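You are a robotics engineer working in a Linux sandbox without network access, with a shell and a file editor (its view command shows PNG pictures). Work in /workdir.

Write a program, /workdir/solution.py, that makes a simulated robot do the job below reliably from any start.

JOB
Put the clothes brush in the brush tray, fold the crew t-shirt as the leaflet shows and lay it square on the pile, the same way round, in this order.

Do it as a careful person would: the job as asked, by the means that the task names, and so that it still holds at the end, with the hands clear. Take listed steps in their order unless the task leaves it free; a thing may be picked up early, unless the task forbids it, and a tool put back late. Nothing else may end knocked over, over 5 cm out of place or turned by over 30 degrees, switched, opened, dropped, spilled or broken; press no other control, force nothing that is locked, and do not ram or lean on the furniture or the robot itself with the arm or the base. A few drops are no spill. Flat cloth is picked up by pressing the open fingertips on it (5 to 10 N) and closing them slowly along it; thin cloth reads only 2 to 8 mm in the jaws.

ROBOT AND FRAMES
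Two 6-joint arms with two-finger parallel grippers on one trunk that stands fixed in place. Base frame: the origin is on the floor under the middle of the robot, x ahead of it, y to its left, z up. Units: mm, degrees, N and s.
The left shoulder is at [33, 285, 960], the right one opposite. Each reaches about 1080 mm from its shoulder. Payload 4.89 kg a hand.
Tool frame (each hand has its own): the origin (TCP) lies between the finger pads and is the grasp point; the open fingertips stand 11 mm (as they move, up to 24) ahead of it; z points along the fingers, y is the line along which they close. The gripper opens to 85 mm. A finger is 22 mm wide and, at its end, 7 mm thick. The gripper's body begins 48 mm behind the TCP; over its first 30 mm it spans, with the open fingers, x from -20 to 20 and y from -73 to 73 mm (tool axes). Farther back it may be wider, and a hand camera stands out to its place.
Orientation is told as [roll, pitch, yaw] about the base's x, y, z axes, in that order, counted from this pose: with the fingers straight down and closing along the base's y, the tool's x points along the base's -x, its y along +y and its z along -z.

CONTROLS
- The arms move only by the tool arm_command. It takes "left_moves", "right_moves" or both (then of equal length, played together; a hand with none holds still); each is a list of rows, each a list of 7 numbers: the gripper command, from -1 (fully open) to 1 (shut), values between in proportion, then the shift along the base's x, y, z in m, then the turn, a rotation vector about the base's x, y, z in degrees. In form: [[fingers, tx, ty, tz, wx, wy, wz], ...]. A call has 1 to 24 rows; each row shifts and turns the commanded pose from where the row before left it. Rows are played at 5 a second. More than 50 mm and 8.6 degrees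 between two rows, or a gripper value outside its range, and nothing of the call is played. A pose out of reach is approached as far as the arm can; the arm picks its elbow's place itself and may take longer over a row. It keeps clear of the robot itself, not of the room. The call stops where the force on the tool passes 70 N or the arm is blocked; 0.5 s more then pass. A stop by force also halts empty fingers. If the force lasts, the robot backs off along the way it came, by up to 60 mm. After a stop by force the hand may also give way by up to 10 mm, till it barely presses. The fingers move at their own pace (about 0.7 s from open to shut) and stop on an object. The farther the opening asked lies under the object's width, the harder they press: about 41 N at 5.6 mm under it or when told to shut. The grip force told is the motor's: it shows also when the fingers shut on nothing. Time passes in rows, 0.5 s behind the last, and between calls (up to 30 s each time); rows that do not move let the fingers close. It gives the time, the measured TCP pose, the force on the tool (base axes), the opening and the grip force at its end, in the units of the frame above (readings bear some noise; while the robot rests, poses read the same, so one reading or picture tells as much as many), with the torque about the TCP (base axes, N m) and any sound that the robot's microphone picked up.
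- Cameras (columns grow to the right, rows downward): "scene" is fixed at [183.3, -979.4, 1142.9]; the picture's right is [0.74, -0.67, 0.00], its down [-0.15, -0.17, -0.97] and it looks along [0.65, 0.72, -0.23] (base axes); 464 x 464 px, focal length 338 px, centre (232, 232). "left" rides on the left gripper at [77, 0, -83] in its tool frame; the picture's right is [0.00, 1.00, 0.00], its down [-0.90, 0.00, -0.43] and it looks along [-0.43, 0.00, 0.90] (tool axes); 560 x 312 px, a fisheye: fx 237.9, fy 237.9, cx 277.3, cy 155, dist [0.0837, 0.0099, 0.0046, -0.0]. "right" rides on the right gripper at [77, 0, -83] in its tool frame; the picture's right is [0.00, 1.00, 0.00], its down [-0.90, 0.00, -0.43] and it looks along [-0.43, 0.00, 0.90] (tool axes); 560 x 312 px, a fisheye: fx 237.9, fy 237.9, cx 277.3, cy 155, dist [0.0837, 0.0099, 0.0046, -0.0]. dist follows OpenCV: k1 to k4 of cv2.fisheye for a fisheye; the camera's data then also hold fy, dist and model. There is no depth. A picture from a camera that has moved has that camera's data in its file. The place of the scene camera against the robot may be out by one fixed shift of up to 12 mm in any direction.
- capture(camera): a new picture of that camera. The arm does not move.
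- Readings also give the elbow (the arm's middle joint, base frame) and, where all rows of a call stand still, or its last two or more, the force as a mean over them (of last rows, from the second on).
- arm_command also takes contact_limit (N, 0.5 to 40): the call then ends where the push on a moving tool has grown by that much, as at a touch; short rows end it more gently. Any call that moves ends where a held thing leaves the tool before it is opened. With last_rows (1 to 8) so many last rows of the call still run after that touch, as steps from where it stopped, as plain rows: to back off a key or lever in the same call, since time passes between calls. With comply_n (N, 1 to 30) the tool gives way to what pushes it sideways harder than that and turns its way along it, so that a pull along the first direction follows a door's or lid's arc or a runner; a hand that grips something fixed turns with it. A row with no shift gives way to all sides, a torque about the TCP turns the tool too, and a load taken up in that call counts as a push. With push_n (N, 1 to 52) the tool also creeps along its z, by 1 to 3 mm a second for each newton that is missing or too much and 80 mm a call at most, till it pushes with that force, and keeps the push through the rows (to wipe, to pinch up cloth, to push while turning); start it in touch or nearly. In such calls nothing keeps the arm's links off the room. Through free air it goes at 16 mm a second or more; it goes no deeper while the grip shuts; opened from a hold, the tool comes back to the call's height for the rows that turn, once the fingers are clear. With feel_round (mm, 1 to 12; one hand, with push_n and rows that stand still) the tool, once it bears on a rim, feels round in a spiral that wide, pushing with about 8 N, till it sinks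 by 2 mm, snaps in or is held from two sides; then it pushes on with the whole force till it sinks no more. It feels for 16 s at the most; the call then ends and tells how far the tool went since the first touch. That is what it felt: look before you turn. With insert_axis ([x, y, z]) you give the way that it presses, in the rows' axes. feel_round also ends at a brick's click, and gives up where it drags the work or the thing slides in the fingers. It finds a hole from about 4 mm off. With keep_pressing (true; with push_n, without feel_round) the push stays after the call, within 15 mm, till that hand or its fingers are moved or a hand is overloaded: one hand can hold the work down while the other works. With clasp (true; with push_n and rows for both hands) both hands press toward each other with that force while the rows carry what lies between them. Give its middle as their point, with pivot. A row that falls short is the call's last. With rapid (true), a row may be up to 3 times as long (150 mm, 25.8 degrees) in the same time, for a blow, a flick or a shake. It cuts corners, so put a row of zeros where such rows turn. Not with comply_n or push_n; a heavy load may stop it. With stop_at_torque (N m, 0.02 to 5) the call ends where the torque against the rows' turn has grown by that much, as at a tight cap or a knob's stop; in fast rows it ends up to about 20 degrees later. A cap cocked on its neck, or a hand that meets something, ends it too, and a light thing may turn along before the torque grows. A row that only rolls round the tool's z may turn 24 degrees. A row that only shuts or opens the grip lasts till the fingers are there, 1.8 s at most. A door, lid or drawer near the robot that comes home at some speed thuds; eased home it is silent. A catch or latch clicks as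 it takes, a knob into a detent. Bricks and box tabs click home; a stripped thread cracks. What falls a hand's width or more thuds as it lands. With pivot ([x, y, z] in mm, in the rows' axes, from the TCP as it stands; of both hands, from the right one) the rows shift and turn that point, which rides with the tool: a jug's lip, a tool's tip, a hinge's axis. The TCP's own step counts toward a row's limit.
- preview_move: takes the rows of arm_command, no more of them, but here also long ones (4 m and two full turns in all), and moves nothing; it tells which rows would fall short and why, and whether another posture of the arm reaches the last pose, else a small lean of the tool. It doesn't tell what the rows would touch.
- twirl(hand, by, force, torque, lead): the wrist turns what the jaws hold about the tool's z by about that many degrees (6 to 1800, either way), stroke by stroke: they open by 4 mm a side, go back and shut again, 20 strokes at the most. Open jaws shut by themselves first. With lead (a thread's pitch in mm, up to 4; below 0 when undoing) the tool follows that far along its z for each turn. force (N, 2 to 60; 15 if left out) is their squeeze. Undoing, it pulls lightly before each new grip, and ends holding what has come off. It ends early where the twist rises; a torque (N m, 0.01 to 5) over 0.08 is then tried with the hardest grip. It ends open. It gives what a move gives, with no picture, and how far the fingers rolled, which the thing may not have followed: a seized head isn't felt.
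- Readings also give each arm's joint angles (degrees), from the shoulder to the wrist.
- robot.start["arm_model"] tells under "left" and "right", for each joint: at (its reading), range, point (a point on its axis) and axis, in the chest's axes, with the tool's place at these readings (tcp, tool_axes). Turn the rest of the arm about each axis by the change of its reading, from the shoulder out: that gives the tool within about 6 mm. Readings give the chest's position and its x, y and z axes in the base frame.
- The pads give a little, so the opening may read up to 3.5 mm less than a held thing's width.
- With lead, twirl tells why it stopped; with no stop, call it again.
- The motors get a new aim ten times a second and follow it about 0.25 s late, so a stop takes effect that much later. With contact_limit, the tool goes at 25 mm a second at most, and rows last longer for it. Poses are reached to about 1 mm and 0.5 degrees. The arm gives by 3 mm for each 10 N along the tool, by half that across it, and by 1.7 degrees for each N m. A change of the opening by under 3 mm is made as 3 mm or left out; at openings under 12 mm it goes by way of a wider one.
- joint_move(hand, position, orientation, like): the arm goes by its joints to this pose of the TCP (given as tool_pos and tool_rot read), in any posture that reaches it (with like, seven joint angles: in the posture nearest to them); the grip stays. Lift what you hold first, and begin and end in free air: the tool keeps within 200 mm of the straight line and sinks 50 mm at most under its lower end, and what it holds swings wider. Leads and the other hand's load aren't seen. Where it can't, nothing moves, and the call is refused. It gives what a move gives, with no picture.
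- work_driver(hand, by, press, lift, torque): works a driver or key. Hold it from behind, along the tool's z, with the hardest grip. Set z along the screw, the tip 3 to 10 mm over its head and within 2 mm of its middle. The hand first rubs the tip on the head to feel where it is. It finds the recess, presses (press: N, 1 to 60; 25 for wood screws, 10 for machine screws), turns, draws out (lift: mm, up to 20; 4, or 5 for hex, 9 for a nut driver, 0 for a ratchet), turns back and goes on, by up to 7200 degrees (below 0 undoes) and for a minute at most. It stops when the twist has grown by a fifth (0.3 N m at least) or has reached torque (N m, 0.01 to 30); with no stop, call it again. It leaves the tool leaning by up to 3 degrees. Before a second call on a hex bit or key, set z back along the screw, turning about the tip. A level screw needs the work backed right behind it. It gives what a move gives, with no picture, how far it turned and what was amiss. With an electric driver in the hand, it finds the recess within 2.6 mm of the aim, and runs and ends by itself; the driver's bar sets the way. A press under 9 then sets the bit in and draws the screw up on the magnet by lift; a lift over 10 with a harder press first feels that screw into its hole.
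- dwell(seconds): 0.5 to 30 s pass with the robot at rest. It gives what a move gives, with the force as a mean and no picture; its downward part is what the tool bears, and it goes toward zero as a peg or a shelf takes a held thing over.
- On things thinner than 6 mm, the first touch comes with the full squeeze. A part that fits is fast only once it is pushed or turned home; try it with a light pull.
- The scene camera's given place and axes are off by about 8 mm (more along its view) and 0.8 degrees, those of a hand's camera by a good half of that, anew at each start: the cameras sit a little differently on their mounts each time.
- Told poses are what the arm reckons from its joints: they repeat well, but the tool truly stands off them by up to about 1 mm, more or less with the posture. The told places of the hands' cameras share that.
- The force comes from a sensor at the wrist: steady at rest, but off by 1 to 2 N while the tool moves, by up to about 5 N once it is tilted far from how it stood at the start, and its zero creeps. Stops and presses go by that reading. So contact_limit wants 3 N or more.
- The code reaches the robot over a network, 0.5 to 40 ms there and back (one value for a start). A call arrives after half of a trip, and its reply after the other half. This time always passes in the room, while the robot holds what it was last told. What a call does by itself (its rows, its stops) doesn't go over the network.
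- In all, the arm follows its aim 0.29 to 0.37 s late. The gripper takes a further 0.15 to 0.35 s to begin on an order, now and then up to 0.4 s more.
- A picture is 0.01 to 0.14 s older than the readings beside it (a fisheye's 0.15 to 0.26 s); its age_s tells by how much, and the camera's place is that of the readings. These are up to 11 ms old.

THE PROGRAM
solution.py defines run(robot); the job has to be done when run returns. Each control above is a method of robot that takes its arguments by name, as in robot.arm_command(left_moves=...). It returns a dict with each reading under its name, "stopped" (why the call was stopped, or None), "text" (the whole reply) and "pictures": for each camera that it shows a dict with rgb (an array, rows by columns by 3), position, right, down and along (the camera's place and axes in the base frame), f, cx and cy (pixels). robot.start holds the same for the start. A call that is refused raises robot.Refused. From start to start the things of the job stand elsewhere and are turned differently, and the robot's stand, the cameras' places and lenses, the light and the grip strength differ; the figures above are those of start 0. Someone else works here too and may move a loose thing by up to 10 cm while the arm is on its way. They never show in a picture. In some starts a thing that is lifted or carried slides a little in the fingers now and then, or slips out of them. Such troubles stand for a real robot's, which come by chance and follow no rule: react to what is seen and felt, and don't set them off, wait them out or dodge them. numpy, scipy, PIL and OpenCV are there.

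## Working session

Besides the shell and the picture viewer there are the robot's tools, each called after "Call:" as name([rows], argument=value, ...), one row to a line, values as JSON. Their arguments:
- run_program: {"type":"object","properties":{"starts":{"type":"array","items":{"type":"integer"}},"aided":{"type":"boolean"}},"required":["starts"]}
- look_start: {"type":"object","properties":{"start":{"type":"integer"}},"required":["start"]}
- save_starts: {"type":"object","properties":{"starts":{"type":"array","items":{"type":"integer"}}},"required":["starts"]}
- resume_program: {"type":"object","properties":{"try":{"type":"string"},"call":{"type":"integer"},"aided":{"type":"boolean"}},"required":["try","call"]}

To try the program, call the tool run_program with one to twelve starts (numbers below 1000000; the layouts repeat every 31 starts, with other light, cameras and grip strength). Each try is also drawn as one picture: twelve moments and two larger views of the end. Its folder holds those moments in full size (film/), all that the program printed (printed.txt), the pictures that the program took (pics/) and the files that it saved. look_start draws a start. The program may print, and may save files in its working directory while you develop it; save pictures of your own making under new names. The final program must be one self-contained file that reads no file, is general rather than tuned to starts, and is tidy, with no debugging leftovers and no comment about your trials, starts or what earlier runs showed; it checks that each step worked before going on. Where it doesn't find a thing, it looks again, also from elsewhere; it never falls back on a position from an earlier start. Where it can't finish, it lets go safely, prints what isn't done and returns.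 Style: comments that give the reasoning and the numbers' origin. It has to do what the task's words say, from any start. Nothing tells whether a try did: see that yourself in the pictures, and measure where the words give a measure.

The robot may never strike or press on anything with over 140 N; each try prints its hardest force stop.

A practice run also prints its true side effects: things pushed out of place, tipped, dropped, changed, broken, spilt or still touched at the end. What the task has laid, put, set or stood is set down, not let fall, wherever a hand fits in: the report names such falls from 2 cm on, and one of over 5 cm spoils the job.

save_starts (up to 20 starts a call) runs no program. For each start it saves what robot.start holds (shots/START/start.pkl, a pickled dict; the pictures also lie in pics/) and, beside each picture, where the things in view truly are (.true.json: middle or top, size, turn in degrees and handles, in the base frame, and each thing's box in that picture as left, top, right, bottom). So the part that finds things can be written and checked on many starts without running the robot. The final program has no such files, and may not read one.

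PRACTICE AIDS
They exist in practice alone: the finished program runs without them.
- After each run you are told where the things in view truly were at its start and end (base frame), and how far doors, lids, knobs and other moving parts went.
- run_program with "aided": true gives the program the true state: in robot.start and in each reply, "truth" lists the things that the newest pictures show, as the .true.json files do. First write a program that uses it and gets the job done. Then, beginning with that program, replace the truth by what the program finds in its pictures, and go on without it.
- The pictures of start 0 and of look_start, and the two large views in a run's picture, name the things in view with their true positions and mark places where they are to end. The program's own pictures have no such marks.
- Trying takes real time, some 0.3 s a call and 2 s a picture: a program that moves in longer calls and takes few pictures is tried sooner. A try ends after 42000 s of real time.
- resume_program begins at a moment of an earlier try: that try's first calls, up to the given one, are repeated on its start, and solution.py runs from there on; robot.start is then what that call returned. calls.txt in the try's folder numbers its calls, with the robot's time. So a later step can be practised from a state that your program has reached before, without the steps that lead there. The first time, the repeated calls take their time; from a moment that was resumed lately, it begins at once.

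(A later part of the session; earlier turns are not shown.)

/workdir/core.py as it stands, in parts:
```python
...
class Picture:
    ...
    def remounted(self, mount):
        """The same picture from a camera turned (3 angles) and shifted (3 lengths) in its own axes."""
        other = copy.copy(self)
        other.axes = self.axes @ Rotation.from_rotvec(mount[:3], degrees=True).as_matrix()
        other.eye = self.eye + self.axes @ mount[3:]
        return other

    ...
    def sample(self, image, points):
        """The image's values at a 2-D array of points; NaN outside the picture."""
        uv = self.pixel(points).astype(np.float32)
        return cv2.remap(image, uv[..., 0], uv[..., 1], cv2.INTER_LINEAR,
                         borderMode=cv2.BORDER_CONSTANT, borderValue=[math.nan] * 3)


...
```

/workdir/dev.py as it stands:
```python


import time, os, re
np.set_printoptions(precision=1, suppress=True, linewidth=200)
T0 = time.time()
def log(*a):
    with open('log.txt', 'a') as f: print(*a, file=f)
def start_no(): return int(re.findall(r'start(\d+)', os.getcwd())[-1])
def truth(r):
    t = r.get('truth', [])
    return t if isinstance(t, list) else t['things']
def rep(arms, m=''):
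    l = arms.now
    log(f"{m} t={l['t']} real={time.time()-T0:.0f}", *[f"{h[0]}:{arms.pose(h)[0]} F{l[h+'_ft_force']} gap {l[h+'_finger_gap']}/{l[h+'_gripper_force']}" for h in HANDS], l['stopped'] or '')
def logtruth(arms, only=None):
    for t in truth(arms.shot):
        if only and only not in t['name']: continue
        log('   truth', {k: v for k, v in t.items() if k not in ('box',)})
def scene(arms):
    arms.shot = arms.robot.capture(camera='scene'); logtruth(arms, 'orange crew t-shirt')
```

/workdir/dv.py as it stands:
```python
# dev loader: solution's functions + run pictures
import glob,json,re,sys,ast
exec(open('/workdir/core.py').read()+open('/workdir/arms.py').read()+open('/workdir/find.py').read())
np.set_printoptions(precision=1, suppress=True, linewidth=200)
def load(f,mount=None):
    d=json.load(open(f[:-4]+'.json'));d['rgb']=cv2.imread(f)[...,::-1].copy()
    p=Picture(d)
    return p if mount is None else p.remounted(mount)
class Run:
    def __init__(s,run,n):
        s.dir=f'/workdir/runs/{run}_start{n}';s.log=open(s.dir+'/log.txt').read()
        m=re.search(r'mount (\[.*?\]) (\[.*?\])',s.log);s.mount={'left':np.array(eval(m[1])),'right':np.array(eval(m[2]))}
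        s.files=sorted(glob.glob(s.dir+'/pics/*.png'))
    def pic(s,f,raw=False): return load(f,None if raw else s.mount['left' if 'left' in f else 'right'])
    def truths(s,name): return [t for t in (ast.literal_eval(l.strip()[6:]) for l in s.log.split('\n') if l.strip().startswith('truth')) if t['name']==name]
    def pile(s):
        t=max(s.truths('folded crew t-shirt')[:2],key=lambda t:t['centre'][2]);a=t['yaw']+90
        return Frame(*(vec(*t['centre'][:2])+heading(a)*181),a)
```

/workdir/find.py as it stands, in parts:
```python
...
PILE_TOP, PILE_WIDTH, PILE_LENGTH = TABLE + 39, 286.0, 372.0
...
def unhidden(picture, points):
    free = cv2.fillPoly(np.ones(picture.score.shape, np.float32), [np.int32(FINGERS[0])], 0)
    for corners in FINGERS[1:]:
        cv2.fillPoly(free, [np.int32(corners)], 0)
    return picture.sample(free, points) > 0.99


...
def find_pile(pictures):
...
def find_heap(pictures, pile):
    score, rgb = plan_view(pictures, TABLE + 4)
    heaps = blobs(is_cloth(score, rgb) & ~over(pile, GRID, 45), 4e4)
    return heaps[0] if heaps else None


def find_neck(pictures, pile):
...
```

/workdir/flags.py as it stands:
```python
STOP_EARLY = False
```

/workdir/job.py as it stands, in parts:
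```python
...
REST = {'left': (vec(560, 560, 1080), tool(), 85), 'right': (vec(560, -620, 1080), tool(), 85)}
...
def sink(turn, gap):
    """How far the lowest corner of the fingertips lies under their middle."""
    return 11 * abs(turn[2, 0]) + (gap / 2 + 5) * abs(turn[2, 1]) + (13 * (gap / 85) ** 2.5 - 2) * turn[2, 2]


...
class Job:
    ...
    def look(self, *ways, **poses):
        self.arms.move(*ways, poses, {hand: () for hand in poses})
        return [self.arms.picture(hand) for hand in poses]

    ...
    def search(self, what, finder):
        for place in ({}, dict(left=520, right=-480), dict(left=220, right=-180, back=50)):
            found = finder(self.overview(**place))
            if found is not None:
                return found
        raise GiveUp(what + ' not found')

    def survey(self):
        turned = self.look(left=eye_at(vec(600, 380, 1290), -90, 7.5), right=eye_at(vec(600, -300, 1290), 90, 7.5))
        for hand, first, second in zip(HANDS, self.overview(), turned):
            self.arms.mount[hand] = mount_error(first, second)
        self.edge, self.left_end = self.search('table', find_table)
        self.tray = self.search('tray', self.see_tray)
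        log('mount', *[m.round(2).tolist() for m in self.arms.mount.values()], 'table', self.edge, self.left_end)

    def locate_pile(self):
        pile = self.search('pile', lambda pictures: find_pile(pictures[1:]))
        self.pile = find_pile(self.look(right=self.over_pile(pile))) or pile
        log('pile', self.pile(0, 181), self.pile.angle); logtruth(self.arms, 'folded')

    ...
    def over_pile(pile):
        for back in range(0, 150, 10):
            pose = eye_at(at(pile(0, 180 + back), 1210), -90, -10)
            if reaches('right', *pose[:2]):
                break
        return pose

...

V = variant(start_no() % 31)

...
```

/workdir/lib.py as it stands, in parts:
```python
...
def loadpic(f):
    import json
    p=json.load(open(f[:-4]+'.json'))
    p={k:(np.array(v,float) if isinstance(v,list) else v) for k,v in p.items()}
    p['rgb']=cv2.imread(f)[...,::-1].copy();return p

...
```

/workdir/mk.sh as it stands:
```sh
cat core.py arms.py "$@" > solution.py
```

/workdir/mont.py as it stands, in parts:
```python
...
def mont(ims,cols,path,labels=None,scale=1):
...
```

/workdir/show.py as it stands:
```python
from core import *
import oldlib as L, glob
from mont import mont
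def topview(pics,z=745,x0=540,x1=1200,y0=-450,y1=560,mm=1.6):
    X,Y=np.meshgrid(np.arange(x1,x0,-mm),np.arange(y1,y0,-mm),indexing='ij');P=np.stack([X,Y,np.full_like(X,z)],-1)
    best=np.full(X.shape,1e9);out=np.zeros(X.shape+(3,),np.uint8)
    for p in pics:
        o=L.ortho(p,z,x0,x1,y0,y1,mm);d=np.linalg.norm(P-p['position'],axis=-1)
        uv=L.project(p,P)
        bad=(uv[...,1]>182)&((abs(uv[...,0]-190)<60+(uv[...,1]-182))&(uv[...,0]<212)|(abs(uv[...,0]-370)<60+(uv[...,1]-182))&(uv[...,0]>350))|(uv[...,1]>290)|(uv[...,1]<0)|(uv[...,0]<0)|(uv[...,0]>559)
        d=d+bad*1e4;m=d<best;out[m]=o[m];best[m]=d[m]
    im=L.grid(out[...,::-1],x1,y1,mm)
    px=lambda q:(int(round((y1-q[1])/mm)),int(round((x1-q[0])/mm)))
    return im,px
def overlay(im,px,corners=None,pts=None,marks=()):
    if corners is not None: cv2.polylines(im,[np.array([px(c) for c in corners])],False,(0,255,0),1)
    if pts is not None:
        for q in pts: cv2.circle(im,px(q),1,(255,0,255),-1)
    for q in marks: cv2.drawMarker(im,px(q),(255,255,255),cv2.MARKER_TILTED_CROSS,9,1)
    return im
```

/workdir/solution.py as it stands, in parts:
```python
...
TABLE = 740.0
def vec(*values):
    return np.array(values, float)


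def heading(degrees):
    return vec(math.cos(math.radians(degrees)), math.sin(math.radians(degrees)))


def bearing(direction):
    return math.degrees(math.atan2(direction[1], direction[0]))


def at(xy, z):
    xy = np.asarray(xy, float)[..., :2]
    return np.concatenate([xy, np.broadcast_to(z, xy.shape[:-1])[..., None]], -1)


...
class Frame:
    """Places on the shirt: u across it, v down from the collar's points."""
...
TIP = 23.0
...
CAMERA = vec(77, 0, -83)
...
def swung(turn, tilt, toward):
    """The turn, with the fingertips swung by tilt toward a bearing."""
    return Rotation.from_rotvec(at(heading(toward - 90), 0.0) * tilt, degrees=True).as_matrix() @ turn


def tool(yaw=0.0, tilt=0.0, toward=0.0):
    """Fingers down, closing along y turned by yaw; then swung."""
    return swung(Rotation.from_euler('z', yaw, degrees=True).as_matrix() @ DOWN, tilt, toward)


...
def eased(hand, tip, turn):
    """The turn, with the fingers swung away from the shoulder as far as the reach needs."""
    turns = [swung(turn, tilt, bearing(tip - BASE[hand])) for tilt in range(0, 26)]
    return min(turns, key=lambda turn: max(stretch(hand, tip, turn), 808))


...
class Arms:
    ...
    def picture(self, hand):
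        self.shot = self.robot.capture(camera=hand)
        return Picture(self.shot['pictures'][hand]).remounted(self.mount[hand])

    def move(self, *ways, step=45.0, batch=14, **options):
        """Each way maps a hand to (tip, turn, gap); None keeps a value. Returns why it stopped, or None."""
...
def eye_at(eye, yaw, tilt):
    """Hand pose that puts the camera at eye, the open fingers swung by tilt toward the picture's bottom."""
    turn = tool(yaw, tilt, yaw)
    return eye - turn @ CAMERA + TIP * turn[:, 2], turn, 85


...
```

```bash
cd /workdir; cat > t8.py <<'EOF'
from dv import *
# true mount from the table's rim, and what the estimate leaves
def rim_pixels(p,dx,dy):
    out=[]
    x0,x1,y0,y1=600+dx,1370+dx,-850+dy,650+dy
    for axis,val,sgn,rng in ((0,x0,-1,(y0+40,y1-40)),(0,x1,1,(y0+40,y1-40)),(1,y1,1,(x0+30,x1-30)),(1,y0,-1,(x0+30,x1-30))):
        t=np.arange(*rng,15.);st=np.arange(-40,41,1.)
        P=np.zeros((len(t),len(st),3));P[...,2]=740;P[...,axis]=val+sgn*st;P[...,1-axis]=t[:,None]
        s=p.sample(p.score,P);ok=unhidden(p,P).all(1)
        for i in np.flatnonzero(ok):
            a,b=np.median(s[i,:15]),np.median(s[i,-15:])
            if not(abs(a)<0.1 and b-a>0.18) or np.ptp(s[i,:18])>0.1: continue
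            lum=p.sample(p.rgb[...,0],P[i:i+1])[0]
            la=np.median(lum[:15]);j=np.argmax(np.abs(lum-la)>25)
            if j<5 or j>72: continue
            lb=lum[min(j+8,80)];j=np.argmax((lum-la)/(lb-la)>0.5)
            out.append((axis,val,P[i,j]))
    return out
for n in [62,69,71,63,76,72,86,68,64,85]:
    r=Run('016',n);m=re.search(r'table (\S+) (\S+)',r.log);dx=50*(float(m[1])>630);dy=round((float(m[2])-650)/50)*50
    k=[i for i,f in enumerate(r.files) if f.endswith('left.png') and abs(json.load(open(f[:-4]+'.json'))['position'][2]-1100)<6][0]
    obs=[];last=None
    for f in r.files[:k+1]:
        if 'left' in f:
            p=r.pic(f,1)
            if last is not None and np.allclose(p.eye,last.eye,atol=3) and np.allclose(p.axes,last.axes,atol=0.02): continue
            last=p;o=rim_pixels(p,dx,dy)
            if o: obs.append((p,np.array([a for a,_,_ in o]),np.array([v for _,v,_ in o]),np.array([q for *_,q in o])))
    def res(mt,split=False):
        out=[]
        for p,ax,val,Q in obs:
            q=p.remounted(mt[:6]);ray=(Q-p.eye)@p.axes@q.axes.T;X=q.eye+ray*(740-q.eye[2])/ray[:,2:]
            out.append((X[np.arange(len(X)),ax]-val)*400/np.linalg.norm(Q-p.eye,axis=1)**2*550)
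        return out if split else np.concatenate(out)
    s=least_squares(res,np.zeros(6),loss='cauchy',f_scale=1.5)
    q=find_neck([r.pic(r.files[k],1).remounted(s.x)],r.pile())
    print(n,dx,dy,'true?',s.x.round(2).tolist(),'est',r.mount['left'].tolist(),'rms',np.median(abs(s.fun)).round(2),len(s.fun),'neck',q.origin-(dx,dy), 'last pic',np.median(abs(res(s.x,1)[-1])).round(1))
EOF
python t8.py
```

```text
62 0 0 true? [0.27, 0.22, 0.04, 1.05, -6.69, 3.37] est [0.41, 0.11, 0.21, -0.07, -1.32, -0.71] rms 0.56 621 neck [1052.1   58.6] last pic 0.7
69 0 0 true? [0.32, 0.56, 0.28, 1.45, 5.66, 1.23] est [-0.16, 0.51, 0.51, -0.65, 2.02, 1.52] rms 0.75 498 neck [1047.4   60.4] last pic 2.0
71 0 50 true? [0.83, -0.5, 0.05, 4.88, 2.85, 3.1] est [0.14, 0.04, 0.11, 0.97, 0.65, 0.45] rms 1.01 626 neck [1048.8   61.5] last pic 2.5
63 0 100 true? [0.77, 0.0, -0.26, 0.29, 8.82, -7.54] est [0.07, 0.01, 0.12, -2.25, -1.3, -0.63] rms 0.89 554 neck [1050.   60.] last pic 2.5
76 0 100 true? [0.61, 0.4, -0.45, 5.27, -0.8, -4.06] est [0.41, 0.35, 0.29, 1.52, -2.99, -1.82] rms 0.6 592 neck [1044.3   60.2] last pic 0.7
72 50 100 true? [0.32, 0.21, -0.21, 1.61, 7.84, -3.05] est [-0.13, 0.12, 0.15, -0.94, 1.32, 1.02] rms 0.86 572 neck [1049.7   60.2] last pic 3.1
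86 0 150 true? [0.57, 0.13, -0.24, 5.11, 3.55, -5.84] est [0.25, 0.36, 0.34, -1.54, -2.74, -1.53] rms 0.93 577 neck [1047.9   63.4] last pic 3.3
68 50 150 true? [0.54, 0.26, -0.54, 1.44, 1.6, 4.35] est [0.24, -0.11, -0.13, 2.0, 1.01, 0.81] rms 0.68 637 neck [1049.4   60. ] last pic 1.3
64 0 200 true? [0.26, 0.08, 0.36, 3.25, -2.31, -2.44] est [0.42, 0.24, 0.28, 0.5, -4.75, -2.67] rms 0.57 366 neck [1049.9   59.4] last pic 0.7
85 50 200 true? [0.34, 0.26, -0.77, 3.47, -0.41, -6.05] est [0.41, -0.16, -0.15, 2.13, -3.62, -2.13] rms 0.8 696 neck [1048.7   60.2] last pic 2.1
```

```bash
cd /workdir; cat mock.py; ls shots | tr '\n' ' '; ls runs | sed 's/_start.*//' | uniq -c | tr '\n' ' '; python - <<'EOF'
import json,glob
for f in sorted(glob.glob('shots/1/pics/*.true.json')):
    d=json.load(open(f));print(f,[t['name'] for t in d['things']])
EOF
```

```text
import sys,os,pickle,json,runpy,numpy as np
from oldlib import *
class Refused(Exception):pass
class M:
    Refused=Refused
    def __init__(s,n):
        s.start=pickle.load(open(f'/workdir/shots/{n%31}/start.pkl','rb'));T={}
        for c in('scene','left','right'):
            for t in json.load(open(f'/workdir/shots/{n%31}/pics/000_{c}.true.json'))['things']:T[t['name']]=t
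        T.setdefault('folded crew t-shirt',dict(name='folded crew t-shirt',centre=[T['clothes brush']['centre'][0]+15,T['clothes brush']['centre'][1]-5,770],yaw=-90));s.start['truth']=list(T.values());s.l=dict(s.start);s.l['text']=''
    def capture(s,camera): return dict(truth=s.start['truth'],pictures={camera:s.start['pictures'][camera]})
    def dwell(s,seconds): s.l['t']+=seconds;return dict(s.l)
    def arm_command(s,**k):
        n=0
        for h in HANDS:
            rows=k.get(h+'_moves')
            if rows is None: continue
            assert 1<=len(rows)<=24 and n in(0,len(rows));n=len(rows)
            p=np.array(s.l[h+'_tool_pos'],float);R=rpy(*s.l[h+'_tool_rot']);m=3 if k.get('rapid') else 1
            for r in rows:
                r=np.array(r,float);assert r.shape==(7,) and abs(r[0])<=1 and np.linalg.norm(r[1:4])<=.05*m and np.linalg.norm(r[4:])<=8.6*m,r
                p=p+r[1:4]*1000;R=Rot.from_rotvec(r[4:],degrees=True).as_matrix()@R
                Y=(2*np.degrees(np.arctan2(*Rot.from_matrix(R@np.diag([-1.,1,-1])).as_quat()[2:]))-np.degrees(np.arctan2(*(p-BASE[h])[1::-1]))+180)%360-180
                if abs(Y)>158: print('!!ROLL',h,p.round(),round(Y))
                if stretch(h,p,R)>812: print('!!REACH',h,p.round(),round(stretch(h,p,R)))
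            s.l[h+'_tool_pos']=p.round(1).tolist();s.l[h+'_tool_rot']=to_rpy(R).round(1).tolist();s.l[h+'_finger_gap']=max(2.3,round((1-r[0])*42.5,1))
        s.l['t']=round(s.l['t']+n*.2+.5,1);return dict(s.l)
for n in map(int,sys.argv[1:]):
    d=f'/tmp/mock/x_start{n}';os.makedirs(d,exist_ok=True);os.chdir(d);print('== start',n)
    runpy.run_path('/workdir/solution.py')['run'](M(n))
0 1 10 11 12 13 14 15 16 17 18 19 2 20 21 22 23 24 25 26 27 28 29 3 30 31 32 4 5 6 7 8 9       1 002       1 004       1 005       1 006       3 007       8 008      12 009       6 010       4 011      12 012       1 013       1 014       8 015      12 016 shots/1/pics/000_left.true.json ['clothes brush', 'crew tray', 'orange crew t-shirt', 'brush tray']
shots/1/pics/000_right.true.json ['clothes brush', 'crew tray', 'orange crew t-shirt', 'brush tray']
shots/1/pics/000_scene.true.json ['clothes brush', 'crew tray', 'orange crew t-shirt', 'brush tray']
```

```bash
cd /workdir; cat > t9.py <<'EOF'
from dv import *
from show import topview,mont,L
import os
done={}
for d in sorted(glob.glob('runs/0*_start*'),reverse=True):
    n=int(d.split('start')[-1])%31
    if n in done: continue
    fs=[f for f in sorted(glob.glob(d+'/pics/*right.png')) if json.load(open(f[:-4]+'.json'))['position'][2]>1250 and abs(json.load(open(f[:-4]+'.json'))['right'][1])>0.9]
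    if fs: done[n]=fs[0]
print(sorted(done))
ims=[];lab=[]
for n in sorted(done):
    im,px=topview([L.loadpic(done[n])],745,580,1300,-800,50,2.8);ims.append(im);lab.append(n)
mont(ims,6,'v/a.png',lab)
EOF
python t9.py
```

```text
[0, 1, 2, 3, 6, 7, 9, 10, 11, 14, 19, 23, 24, 29]
```

View /workdir/v/a.png

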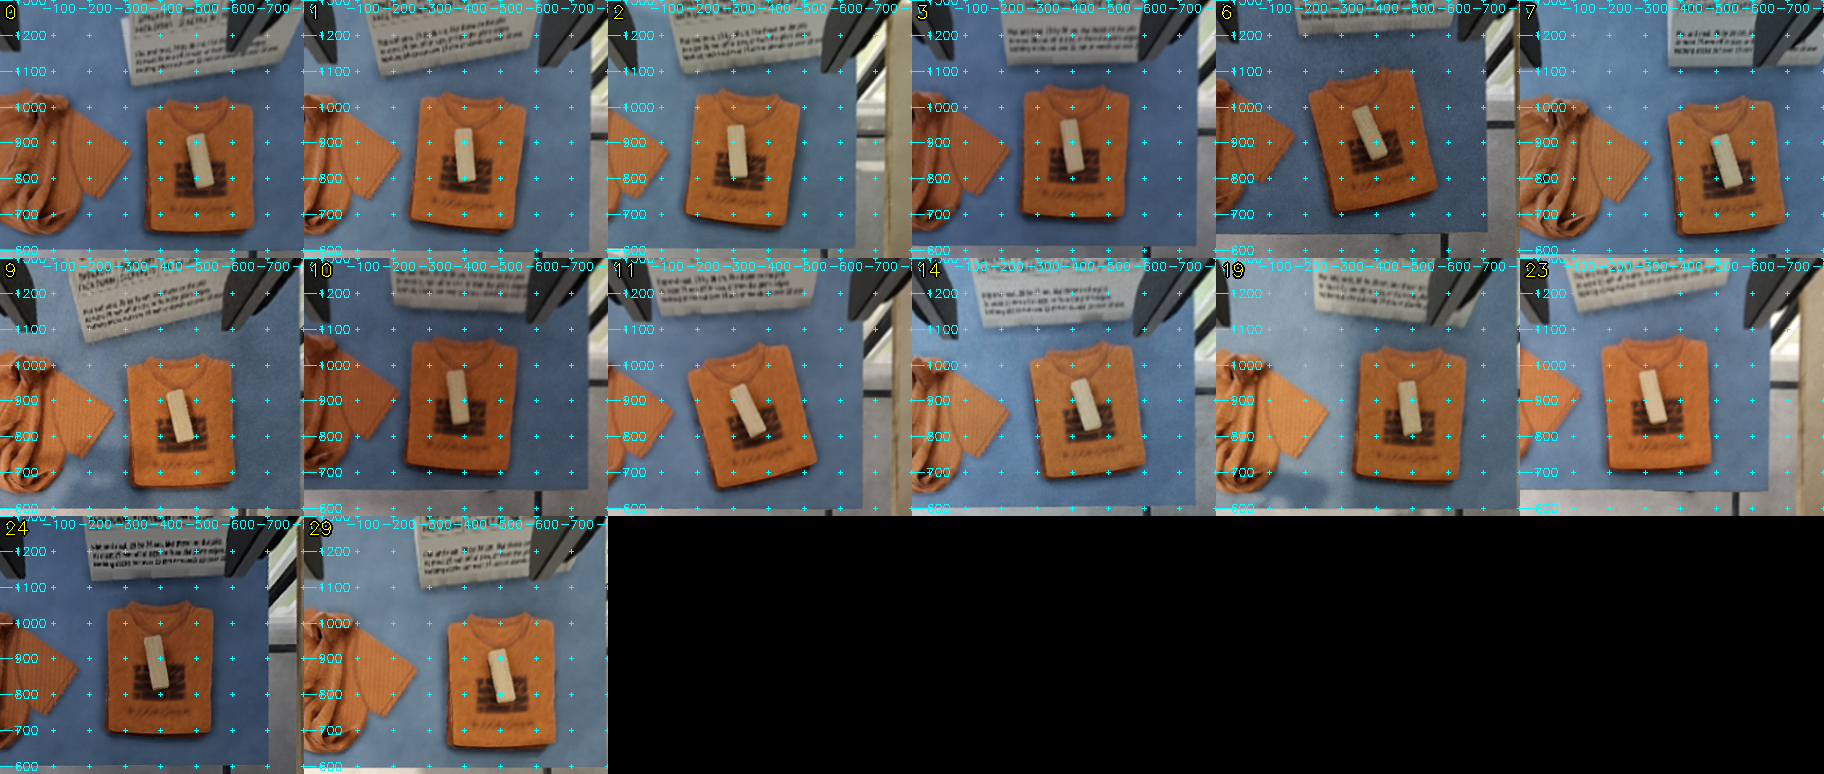

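```bash
cd /workdir; cp job.py job_016.py; cat > exp_push.py <<'EOF'

def push_stroke(self, frame, goal, tilt=20, gap=80):
    arms = self.arms
    middle = vec(0, 190)
    way, spin = goal(*middle) - frame(*middle), math.radians(goal.angle - frame.angle)
    mid = (frame.angle + goal.angle) / 2
    side = max((-90, 0, 90), key=lambda side: heading(mid + side) @ way)
    slant = math.radians((bearing(way) - mid - side + 180) % 360 - 180)
    if abs(slant) > 0.5:
        length = np.linalg.norm(way) * math.cos(slant)
        slant = math.copysign(0.5, slant)
        way = heading(mid + side + math.degrees(slant)) * length / math.cos(slant)
    depth = PILE_WIDTH / 2 if side else 368 - middle[1]
    aside = np.clip(depth * math.tan(slant) + 125 ** 2 * spin / max(np.linalg.norm(way), 1) / math.cos(slant), -90, 90)
    def pose(part, back=0.0, up=0.0):
        inward = frame.angle + side + math.degrees(spin) * part
        place = frame(*middle) + part * way - (depth + 5 + back) * heading(inward) + aside * heading(inward - 90)
        turn = eased('right', at(place, TABLE), tool((inward + 135) % 270 - 135 if False else inward, tilt, inward))
        return {'right': (at(place, TABLE + 3 + up + sink(turn, gap)), turn, gap)}
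    log('  stroke side', side, 'slant', round(math.degrees(slant)), 'aside', round(aside), 'way', way, 'spin', round(math.degrees(spin), 1))
    arms.move(pose(0, 22, 80), pose(0, 22))
    rep(arms, '  down')
    arms.move(pose(0), pose(0.5), step=22); rep(arms, '  half'); arms.picture('right')
    arms.move(pose(1), step=22); rep(arms, '  end'); arms.picture('right')
    arms.move(pose(1, 20), pose(1, 30, 90))

def run(robot):
    job = Job(robot); arms = job.arms; n = start_no()
    eyes = {'left': vec(640, 300, 1200), 'right': vec(640, -300, 1200)}
    def eye_turn(eye, turn): return eye - turn @ CAMERA + TIP * turn[:, 2], turn, 85
    job.look(left=eye_at(vec(600, 380, 1290), 0, 7.5), right=eye_at(vec(600, -300, 1290), 0, 7.5))
    job.look(left=eye_turn(vec(600, 380, 1290), swung(tool(0, 7.5, 0), 40, -90)), right=eye_turn(vec(600, -300, 1290), swung(tool(0, 7.5, 0), 40, 90)))
    job.look(left=eye_at(vec(600, 380, 1290), 0, -20), right=eye_at(vec(600, -300, 1290), 0, -20))
    job.look(left=eye_at(vec(600, 380, 1290), 0, 35), right=eye_at(vec(600, -300, 1290), 0, 35))
    job.survey()
    job.locate_pile()
    heap = job.search('shirt', lambda pictures: find_heap(pictures, job.pile))
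    middle = (heap.min(0) + heap.max(0)) / 2
    job.look(right=REST['right'], left=eye_at(vec(min(heap[:, 0].max() - 290, 800), middle[1] + 30, 1100), 0, 7.5))
    job.look(left=eye_at(vec(heap[:, 0].max() - 170, middle[1] + 30, 1020), 0, 7.5))
    job.look(left=REST['left'], right=eye_at(vec(heap[:, 0].max() - 230, middle[1] + 30, 1060), 0, 7.5))
    home = job.pile
    def see():
        job.pile = find_pile(job.look(right=job.over_pile(job.pile))) or job.pile
        log('pile', job.pile(0, 181), job.pile.angle); logtruth(arms, 'folded')
    angle = home.angle + (0, 8, -8)[n % 3]
    goal = Frame(*home(0, 181) + (-55, -130) - Frame(0, 0, angle)(0, 181), angle)
    tilt = (20, 12)[n % 2]
    log('GOAL', goal(0, 181), goal.angle, 'tilt', tilt)
    push_stroke(job, job.pile, goal, tilt); job.pile = goal; see()
    log('GOAL', home(0, 181), home.angle)
    for k in range(3):
        push_stroke(job, job.pile, home, tilt); job.pile = home; see()
        if np.linalg.norm(job.pile(0, 181) - home(0, 181)) + 3 * abs(job.pile.angle - home.angle) < 8: break
EOF
sh mk.sh find.py dev.py flags.py job.py exp_push.py; sed -i 's/^V = variant(start_no() % 31)/V = {}/' solution.py; python -c "import ast;ast.parse(open('solution.py').read())"
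```

```text
(no output)
```

Call:
run_program(starts=[62,71,63,68,64,85,4,13,18,11,5,20], aided=true)

```text
start 62: the program ran to its end; ended at 75 s after 67 calls; force stops 0; side effects: none; picture: runs/017_start62/film.png
truly, at the start (base frame, mm): clothes brush middle [821.0, -484.0, 796.0], turned -78.0 degrees; crew tray top [726.0, 347.0, 744.0], turned 8.0 degrees; orange crew t-shirt middle [845.0, 15.0, 749.0], its own corners (two of the hem, then the upper outer ends) [[927.0, -86.0, 775.0], [772.0, 81.0, 765.0], [892.0, -300.0, 741.0], [832.0, 367.0, 741.0]], the middle of its top edge [1032.0, 58.0, 742.0], 50% lying open; brush tray middle [726.0, 347.0, 751.0], turned 8.0 degrees; folded crew t-shirt middle [833.0, -496.0, 769.0], turned -88.0 degrees; folded crew t-shirt middle [838.0, -491.0, 749.0], turned -91.0 degrees
truly, at the end (base frame, mm): clothes brush middle [822.0, -484.0, 796.0], turned -77.0 degrees; crew tray top [726.0, 347.0, 744.0], turned 8.0 degrees; orange crew t-shirt middle [845.0, 15.0, 749.0], its own corners (two of the hem, then the upper outer ends) [[927.0, -86.0, 775.0], [772.0, 81.0, 765.0], [892.0, -300.0, 741.0], [832.0, 367.0, 741.0]], the middle of its top edge [1032.0, 58.0, 742.0], 50% lying open; folded crew t-shirt middle [834.0, -495.0, 769.0], turned -87.0 degrees; folded crew t-shirt middle [836.0, -492.0, 749.0], turned -90.0 degrees; brush tray middle [726.0, 347.0, 751.0], turned 8.0 degrees

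start 71: the program ran to its end; ended at 88 s after 75 calls; force stops 0; side effects: none; picture: runs/017_start71/film.png
truly, at the start (base frame, mm): clothes brush middle [833.0, -436.0, 796.0], turned -76.0 degrees; crew tray top [684.0, 375.0, 744.0], turned 11.0 degrees; orange crew t-shirt middle [845.0, 65.0, 749.0], its own corners (two of the hem, then the upper outer ends) [[927.0, -36.0, 775.0], [772.0, 131.0, 765.0], [892.0, -250.0, 741.0], [832.0, 417.0, 741.0]], the middle of its top edge [1032.0, 108.0, 742.0], 50% lying open; brush tray middle [684.0, 375.0, 751.0], turned 11.0 degrees
truly, at the end (base frame, mm): clothes brush middle [839.0, -434.0, 796.0], turned -76.0 degrees; crew tray top [684.0, 375.0, 744.0], turned 11.0 degrees; orange crew t-shirt middle [845.0, 65.0, 749.0], its own corners (two of the hem, then the upper outer ends) [[927.0, -36.0, 775.0], [772.0, 131.0, 765.0], [892.0, -250.0, 741.0], [832.0, 417.0, 741.0]], the middle of its top edge [1032.0, 108.0, 742.0], 50% lying open; folded crew t-shirt middle [851.0, -445.0, 769.0], turned -87.0 degrees; folded crew t-shirt middle [854.0, -442.0, 749.0], turned -89.0 degrees; brush tray middle [684.0, 375.0, 751.0], turned 11.0 degrees

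start 63: the program ran to its end; ended at 64 s after 59 calls; force stops 0; side effects: none; picture: runs/017_start63/film.png
truly, at the start (base frame, mm): clothes brush middle [838.0, -384.0, 796.0], turned -85.0 degrees; crew tray top [698.0, 391.0, 744.0], turned -21.0 degrees; orange crew t-shirt middle [845.0, 115.0, 749.0], its own corners (two of the hem, then the upper outer ends) [[927.0, 14.0, 775.0], [772.0, 181.0, 765.0], [892.0, -200.0, 741.0], [832.0, 467.0, 741.0]], the middle of its top edge [1032.0, 158.0, 742.0], 50% lying open; brush tray middle [698.0, 391.0, 751.0], turned -21.0 degrees; folded crew t-shirt middle [848.0, -397.0, 769.0], turned -95.0 degrees; folded crew t-shirt middle [853.0, -399.0, 749.0], turned -98.0 degrees
truly, at the end (base frame, mm): clothes brush middle [836.0, -385.0, 796.0], turned -84.0 degrees; crew tray top [698.0, 391.0, 744.0], turned -21.0 degrees; orange crew t-shirt middle [845.0, 115.0, 749.0], its own corners (two of the hem, then the upper outer ends) [[927.0, 14.0, 775.0], [772.0, 181.0, 765.0], [892.0, -200.0, 741.0], [832.0, 467.0, 741.0]], the middle of its top edge [1032.0, 158.0, 742.0], 50% lying open; folded crew t-shirt middle [846.0, -398.0, 769.0], turned -95.0 degrees; folded crew t-shirt middle [850.0, -403.0, 749.0], turned -97.0 degrees; brush tray middle [698.0, 391.0, 751.0], turned -21.0 degrees

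start 68: the program ran to its end; ended at 95 s after 78 calls; force stops 0; side effects: none; picture: runs/017_start68/film.png
truly, at the start (base frame, mm): clothes brush middle [890.0, -364.0, 796.0], turned -67.0 degrees; crew tray top [753.0, 386.0, 744.0], turned -7.0 degrees; orange crew t-shirt middle [895.0, 165.0, 749.0], its own corners (two of the hem, then the upper outer ends) [[977.0, 64.0, 775.0], [822.0, 231.0, 765.0], [942.0, -150.0, 741.0], [882.0, 517.0, 741.0]], the middle of its top edge [1082.0, 208.0, 742.0], 50% lying open; brush tray middle [753.0, 386.0, 751.0], turned -7.0 degrees
truly, at the end (base frame, mm): clothes brush middle [894.0, -369.0, 796.0], turned -66.0 degrees; crew tray top [753.0, 386.0, 744.0], turned -7.0 degrees; orange crew t-shirt middle [895.0, 165.0, 749.0], its own corners (two of the hem, then the upper outer ends) [[977.0, 64.0, 775.0], [822.0, 231.0, 765.0], [942.0, -150.0, 741.0], [882.0, 517.0, 741.0]], the middle of its top edge [1082.0, 208.0, 742.0], 50% lying open; folded crew t-shirt middle [908.0, -378.0, 769.0], turned -76.0 degrees; folded crew t-shirt middle [907.0, -377.0, 749.0], turned -79.0 degrees; brush tray middle [753.0, 386.0, 751.0], turned -7.0 degrees

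start 64: the program ran to its end; ended at 67 s after 59 calls; force stops 0; side effects: none; picture: runs/017_start64/film.png
truly, at the start (base frame, mm): clothes brush middle [843.0, -310.0, 796.0], turned -86.0 degrees; crew tray top [677.0, 456.0, 744.0], turned -1.0 degrees; orange crew t-shirt middle [845.0, 215.0, 749.0], its own corners (two of the hem, then the upper outer ends) [[927.0, 114.0, 775.0], [772.0, 281.0, 765.0], [892.0, -100.0, 741.0], [833.0, 567.0, 741.0]], the middle of its top edge [1032.0, 258.0, 742.0], 50% lying open; folded crew t-shirt middle [853.0, -323.0, 769.0], turned -96.0 degrees; folded crew t-shirt middle [858.0, -325.0, 749.0], turned -99.0 degrees; brush tray middle [677.0, 456.0, 751.0], turned -1.0 degrees
truly, at the end (base frame, mm): clothes brush middle [838.0, -313.0, 796.0], turned -86.0 degrees; crew tray top [677.0, 456.0, 744.0], turned -1.0 degrees; orange crew t-shirt middle [845.0, 215.0, 749.0], its own corners (two of the hem, then the upper outer ends) [[927.0, 114.0, 775.0], [772.0, 281.0, 765.0], [892.0, -100.0, 741.0], [833.0, 567.0, 741.0]], the middle of its top edge [1032.0, 258.0, 742.0], 50% lying open; folded crew t-shirt middle [848.0, -325.0, 769.0], turned -97.0 degrees; folded crew t-shirt middle [851.0, -330.0, 749.0], turned -98.0 degrees; brush tray middle [677.0, 456.0, 751.0], turned -1.0 degrees

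start 85: the program ran to its end; ended at 78 s after 67 calls; force stops 0; side effects: none; picture: runs/017_start85/film.png
truly, at the start (base frame, mm): clothes brush middle [876.0, -315.0, 796.0], turned -75.0 degrees; crew tray top [746.0, 529.0, 744.0], turned -17.0 degrees; orange crew t-shirt middle [895.0, 215.0, 749.0], its own corners (two of the hem, then the upper outer ends) [[977.0, 114.0, 775.0], [822.0, 281.0, 765.0], [942.0, -100.0, 741.0], [883.0, 567.0, 741.0]], the middle of its top edge [1082.0, 258.0, 742.0], 50% lying open; brush tray middle [746.0, 529.0, 751.0], turned -17.0 degrees
truly, at the end (base frame, mm): clothes brush middle [881.0, -313.0, 796.0], turned -75.0 degrees; crew tray top [746.0, 529.0, 744.0], turned -17.0 degrees; orange crew t-shirt middle [895.0, 215.0, 749.0], its own corners (two of the hem, then the upper outer ends) [[977.0, 114.0, 775.0], [822.0, 281.0, 765.0], [942.0, -100.0, 741.0], [883.0, 567.0, 741.0]], the middle of its top edge [1082.0, 258.0, 742.0], 50% lying open; folded crew t-shirt middle [893.0, -324.0, 769.0], turned -86.0 degrees; folded crew t-shirt middle [895.0, -320.0, 749.0], turned -88.0 degrees; brush tray middle [746.0, 529.0, 751.0], turned -17.0 degrees

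start 4: the program ran to its end; ended at 66 s after 60 calls; force stops 0; side effects: none; picture: runs/017_start4/film.png
truly, at the start (base frame, mm): clothes brush middle [848.0, -448.0, 796.0], turned -90.0 degrees; crew tray top [707.0, 310.0, 744.0], turned 8.0 degrees; orange crew t-shirt middle [845.0, 65.0, 749.0], its own corners (two of the hem, then the upper outer ends) [[927.0, -36.0, 775.0], [772.0, 131.0, 765.0], [892.0, -250.0, 741.0], [832.0, 417.0, 741.0]], the middle of its top edge [1032.0, 108.0, 742.0], 50% lying open; brush tray middle [707.0, 310.0, 751.0], turned 8.0 degrees
truly, at the end (base frame, mm): clothes brush middle [846.0, -452.0, 796.0], turned -90.0 degrees; crew tray top [707.0, 310.0, 744.0], turned 8.0 degrees; orange crew t-shirt middle [845.0, 65.0, 749.0], its own corners (two of the hem, then the upper outer ends) [[927.0, -36.0, 775.0], [772.0, 131.0, 765.0], [892.0, -250.0, 741.0], [832.0, 417.0, 741.0]], the middle of its top edge [1032.0, 108.0, 742.0], 50% lying open; folded crew t-shirt middle [855.0, -466.0, 769.0], turned -100.0 degrees; folded crew t-shirt middle [860.0, -465.0, 749.0], turned -102.0 degrees

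start 13: the program ran to its end; ended at 68 s after 59 calls; force stops 0; side effects: none; picture: runs/017_start13/film.png
truly, at the start (base frame, mm): clothes brush middle [910.0, -349.0, 796.0], turned -76.0 degrees; crew tray top [736.0, 390.0, 744.0], turned -1.0 degrees; orange crew t-shirt middle [895.0, 165.0, 749.0], its own corners (two of the hem, then the upper outer ends) [[977.0, 64.0, 775.0], [822.0, 231.0, 765.0], [942.0, -150.0, 741.0], [882.0, 517.0, 741.0]], the middle of its top edge [1082.0, 208.0, 742.0], 50% lying open; brush tray middle [736.0, 390.0, 751.0], turned -1.0 degrees
truly, at the end (base frame, mm): clothes brush middle [905.0, -348.0, 796.0], turned -77.0 degrees; crew tray top [736.0, 390.0, 744.0], turned -1.0 degrees; orange crew t-shirt middle [895.0, 165.0, 749.0], its own corners (two of the hem, then the upper outer ends) [[977.0, 64.0, 775.0], [822.0, 231.0, 765.0], [942.0, -150.0, 741.0], [882.0, 517.0, 741.0]], the middle of its top edge [1082.0, 208.0, 742.0], 50% lying open; folded crew t-shirt middle [917.0, -360.0, 769.0], turned -88.0 degrees; folded crew t-shirt middle [919.0, -357.0, 749.0], turned -89.0 degrees; brush tray middle [736.0, 390.0, 751.0], turned -1.0 degrees

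start 18: the program ran to its end; ended at 85 s after 75 calls; force stops 0; side effects: none; picture: runs/017_start18/film.png
truly, at the start (base frame, mm): clothes brush middle [852.0, -478.0, 796.0], turned -81.0 degrees; crew tray top [727.0, 351.0, 744.0], turned 7.0 degrees; orange crew t-shirt middle [845.0, 15.0, 749.0], its own corners (two of the hem, then the upper outer ends) [[927.0, -86.0, 775.0], [772.0, 81.0, 765.0], [892.0, -300.0, 741.0], [832.0, 367.0, 741.0]], the middle of its top edge [1032.0, 58.0, 742.0], 50% lying open; brush tray middle [727.0, 351.0, 751.0], turned 7.0 degrees
truly, at the end (base frame, mm): clothes brush middle [855.0, -476.0, 796.0], turned -80.0 degrees; crew tray top [727.0, 351.0, 744.0], turned 7.0 degrees; orange crew t-shirt middle [845.0, 15.0, 749.0], its own corners (two of the hem, then the upper outer ends) [[927.0, -86.0, 775.0], [772.0, 81.0, 765.0], [892.0, -300.0, 741.0], [832.0, 367.0, 741.0]], the middle of its top edge [1032.0, 58.0, 742.0], 50% lying open; folded crew t-shirt middle [866.0, -489.0, 769.0], turned -91.0 degrees; folded crew t-shirt middle [868.0, -492.0, 749.0], turned -92.0 degrees; brush tray middle [727.0, 351.0, 751.0], turned 7.0 degrees

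start 11: the program ran to its end; ended at 80 s after 68 calls; force stops 0; side effects: none; picture: runs/017_start11/film.png
truly, at the start (base frame, mm): clothes brush middle [845.0, -322.0, 796.0], turned -64.0 degrees; crew tray top [680.0, 484.0, 744.0], turned -3.0 degrees; orange crew t-shirt middle [845.0, 215.0, 749.0], its own corners (two of the hem, then the upper outer ends) [[927.0, 114.0, 775.0], [772.0, 281.0, 765.0], [892.0, -100.0, 741.0], [833.0, 567.0, 741.0]], the middle of its top edge [1032.0, 258.0, 742.0], 50% lying open; brush tray middle [680.0, 484.0, 751.0], turned -3.0 degrees
truly, at the end (base frame, mm): clothes brush middle [848.0, -319.0, 796.0], turned -64.0 degrees; crew tray top [680.0, 484.0, 744.0], turned -3.0 degrees; orange crew t-shirt middle [845.0, 215.0, 749.0], its own corners (two of the hem, then the upper outer ends) [[927.0, 114.0, 775.0], [772.0, 281.0, 765.0], [892.0, -100.0, 741.0], [833.0, 567.0, 741.0]], the middle of its top edge [1032.0, 258.0, 742.0], 50% lying open; folded crew t-shirt middle [863.0, -328.0, 769.0], turned -74.0 degrees; brush tray middle [680.0, 484.0, 751.0], turned -3.0 degrees; folded crew t-shirt middle [862.0, -326.0, 749.0], turned -77.0 degrees

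start 5: the program ran to its end; ended at 76 s after 68 calls; force stops 0; side effects: none; picture: runs/017_start5/film.png
truly, at the start (base frame, mm): clothes brush middle [846.0, -402.0, 796.0], turned -69.0 degrees; crew tray top [697.0, 404.0, 744.0], turned -22.0 degrees; orange crew t-shirt middle [845.0, 115.0, 749.0], its own corners (two of the hem, then the upper outer ends) [[927.0, 14.0, 775.0], [772.0, 181.0, 765.0], [892.0, -200.0, 741.0], [832.0, 467.0, 741.0]], the middle of its top edge [1032.0, 158.0, 742.0], 50% lying open; brush tray middle [697.0, 404.0, 751.0], turned -22.0 degrees
truly, at the end (base frame, mm): clothes brush middle [851.0, -400.0, 796.0], turned -69.0 degrees; crew tray top [697.0, 404.0, 744.0], turned -22.0 degrees; orange crew t-shirt middle [845.0, 115.0, 749.0], its own corners (two of the hem, then the upper outer ends) [[927.0, 14.0, 775.0], [772.0, 181.0, 765.0], [892.0, -200.0, 741.0], [832.0, 467.0, 741.0]], the middle of its top edge [1032.0, 158.0, 742.0], 50% lying open; folded crew t-shirt middle [864.0, -410.0, 769.0], turned -79.0 degrees; folded crew t-shirt middle [865.0, -402.0, 749.0], turned -82.0 degrees; brush tray middle [697.0, 404.0, 751.0], turned -22.0 degrees

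start 20: the program ran to its end; ended at 77 s after 67 calls; force stops 0; side effects: none; picture: runs/017_start20/film.png
truly, at the start (base frame, mm): clothes brush middle [830.0, -426.0, 796.0], turned -81.0 degrees; crew tray top [705.0, 331.0, 744.0], turned 7.0 degrees; orange crew t-shirt middle [845.0, 65.0, 749.0], its own corners (two of the hem, then the upper outer ends) [[927.0, -36.0, 775.0], [772.0, 131.0, 765.0], [892.0, -250.0, 741.0], [832.0, 417.0, 741.0]], the middle of its top edge [1032.0, 108.0, 742.0], 50% lying open; brush tray middle [705.0, 331.0, 751.0], turned 7.0 degrees; folded crew t-shirt middle [841.0, -438.0, 769.0], turned -91.0 degrees; folded crew t-shirt middle [846.0, -437.0, 749.0], turned -94.0 degrees
truly, at the end (base frame, mm): clothes brush middle [833.0, -425.0, 796.0], turned -81.0 degrees; crew tray top [705.0, 331.0, 744.0], turned 7.0 degrees; orange crew t-shirt middle [845.0, 64.0, 749.0], its own corners (two of the hem, then the upper outer ends) [[927.0, -36.0, 775.0], [772.0, 131.0, 765.0], [892.0, -250.0, 741.0], [832.0, 417.0, 741.0]], the middle of its top edge [1032.0, 108.0, 742.0], 50% lying open; folded crew t-shirt middle [844.0, -438.0, 769.0], turned -91.0 degrees; folded crew t-shirt middle [848.0, -439.0, 749.0], turned -94.0 degrees; brush tray middle [705.0, 331.0, 751.0], turned 7.0 degrees
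```

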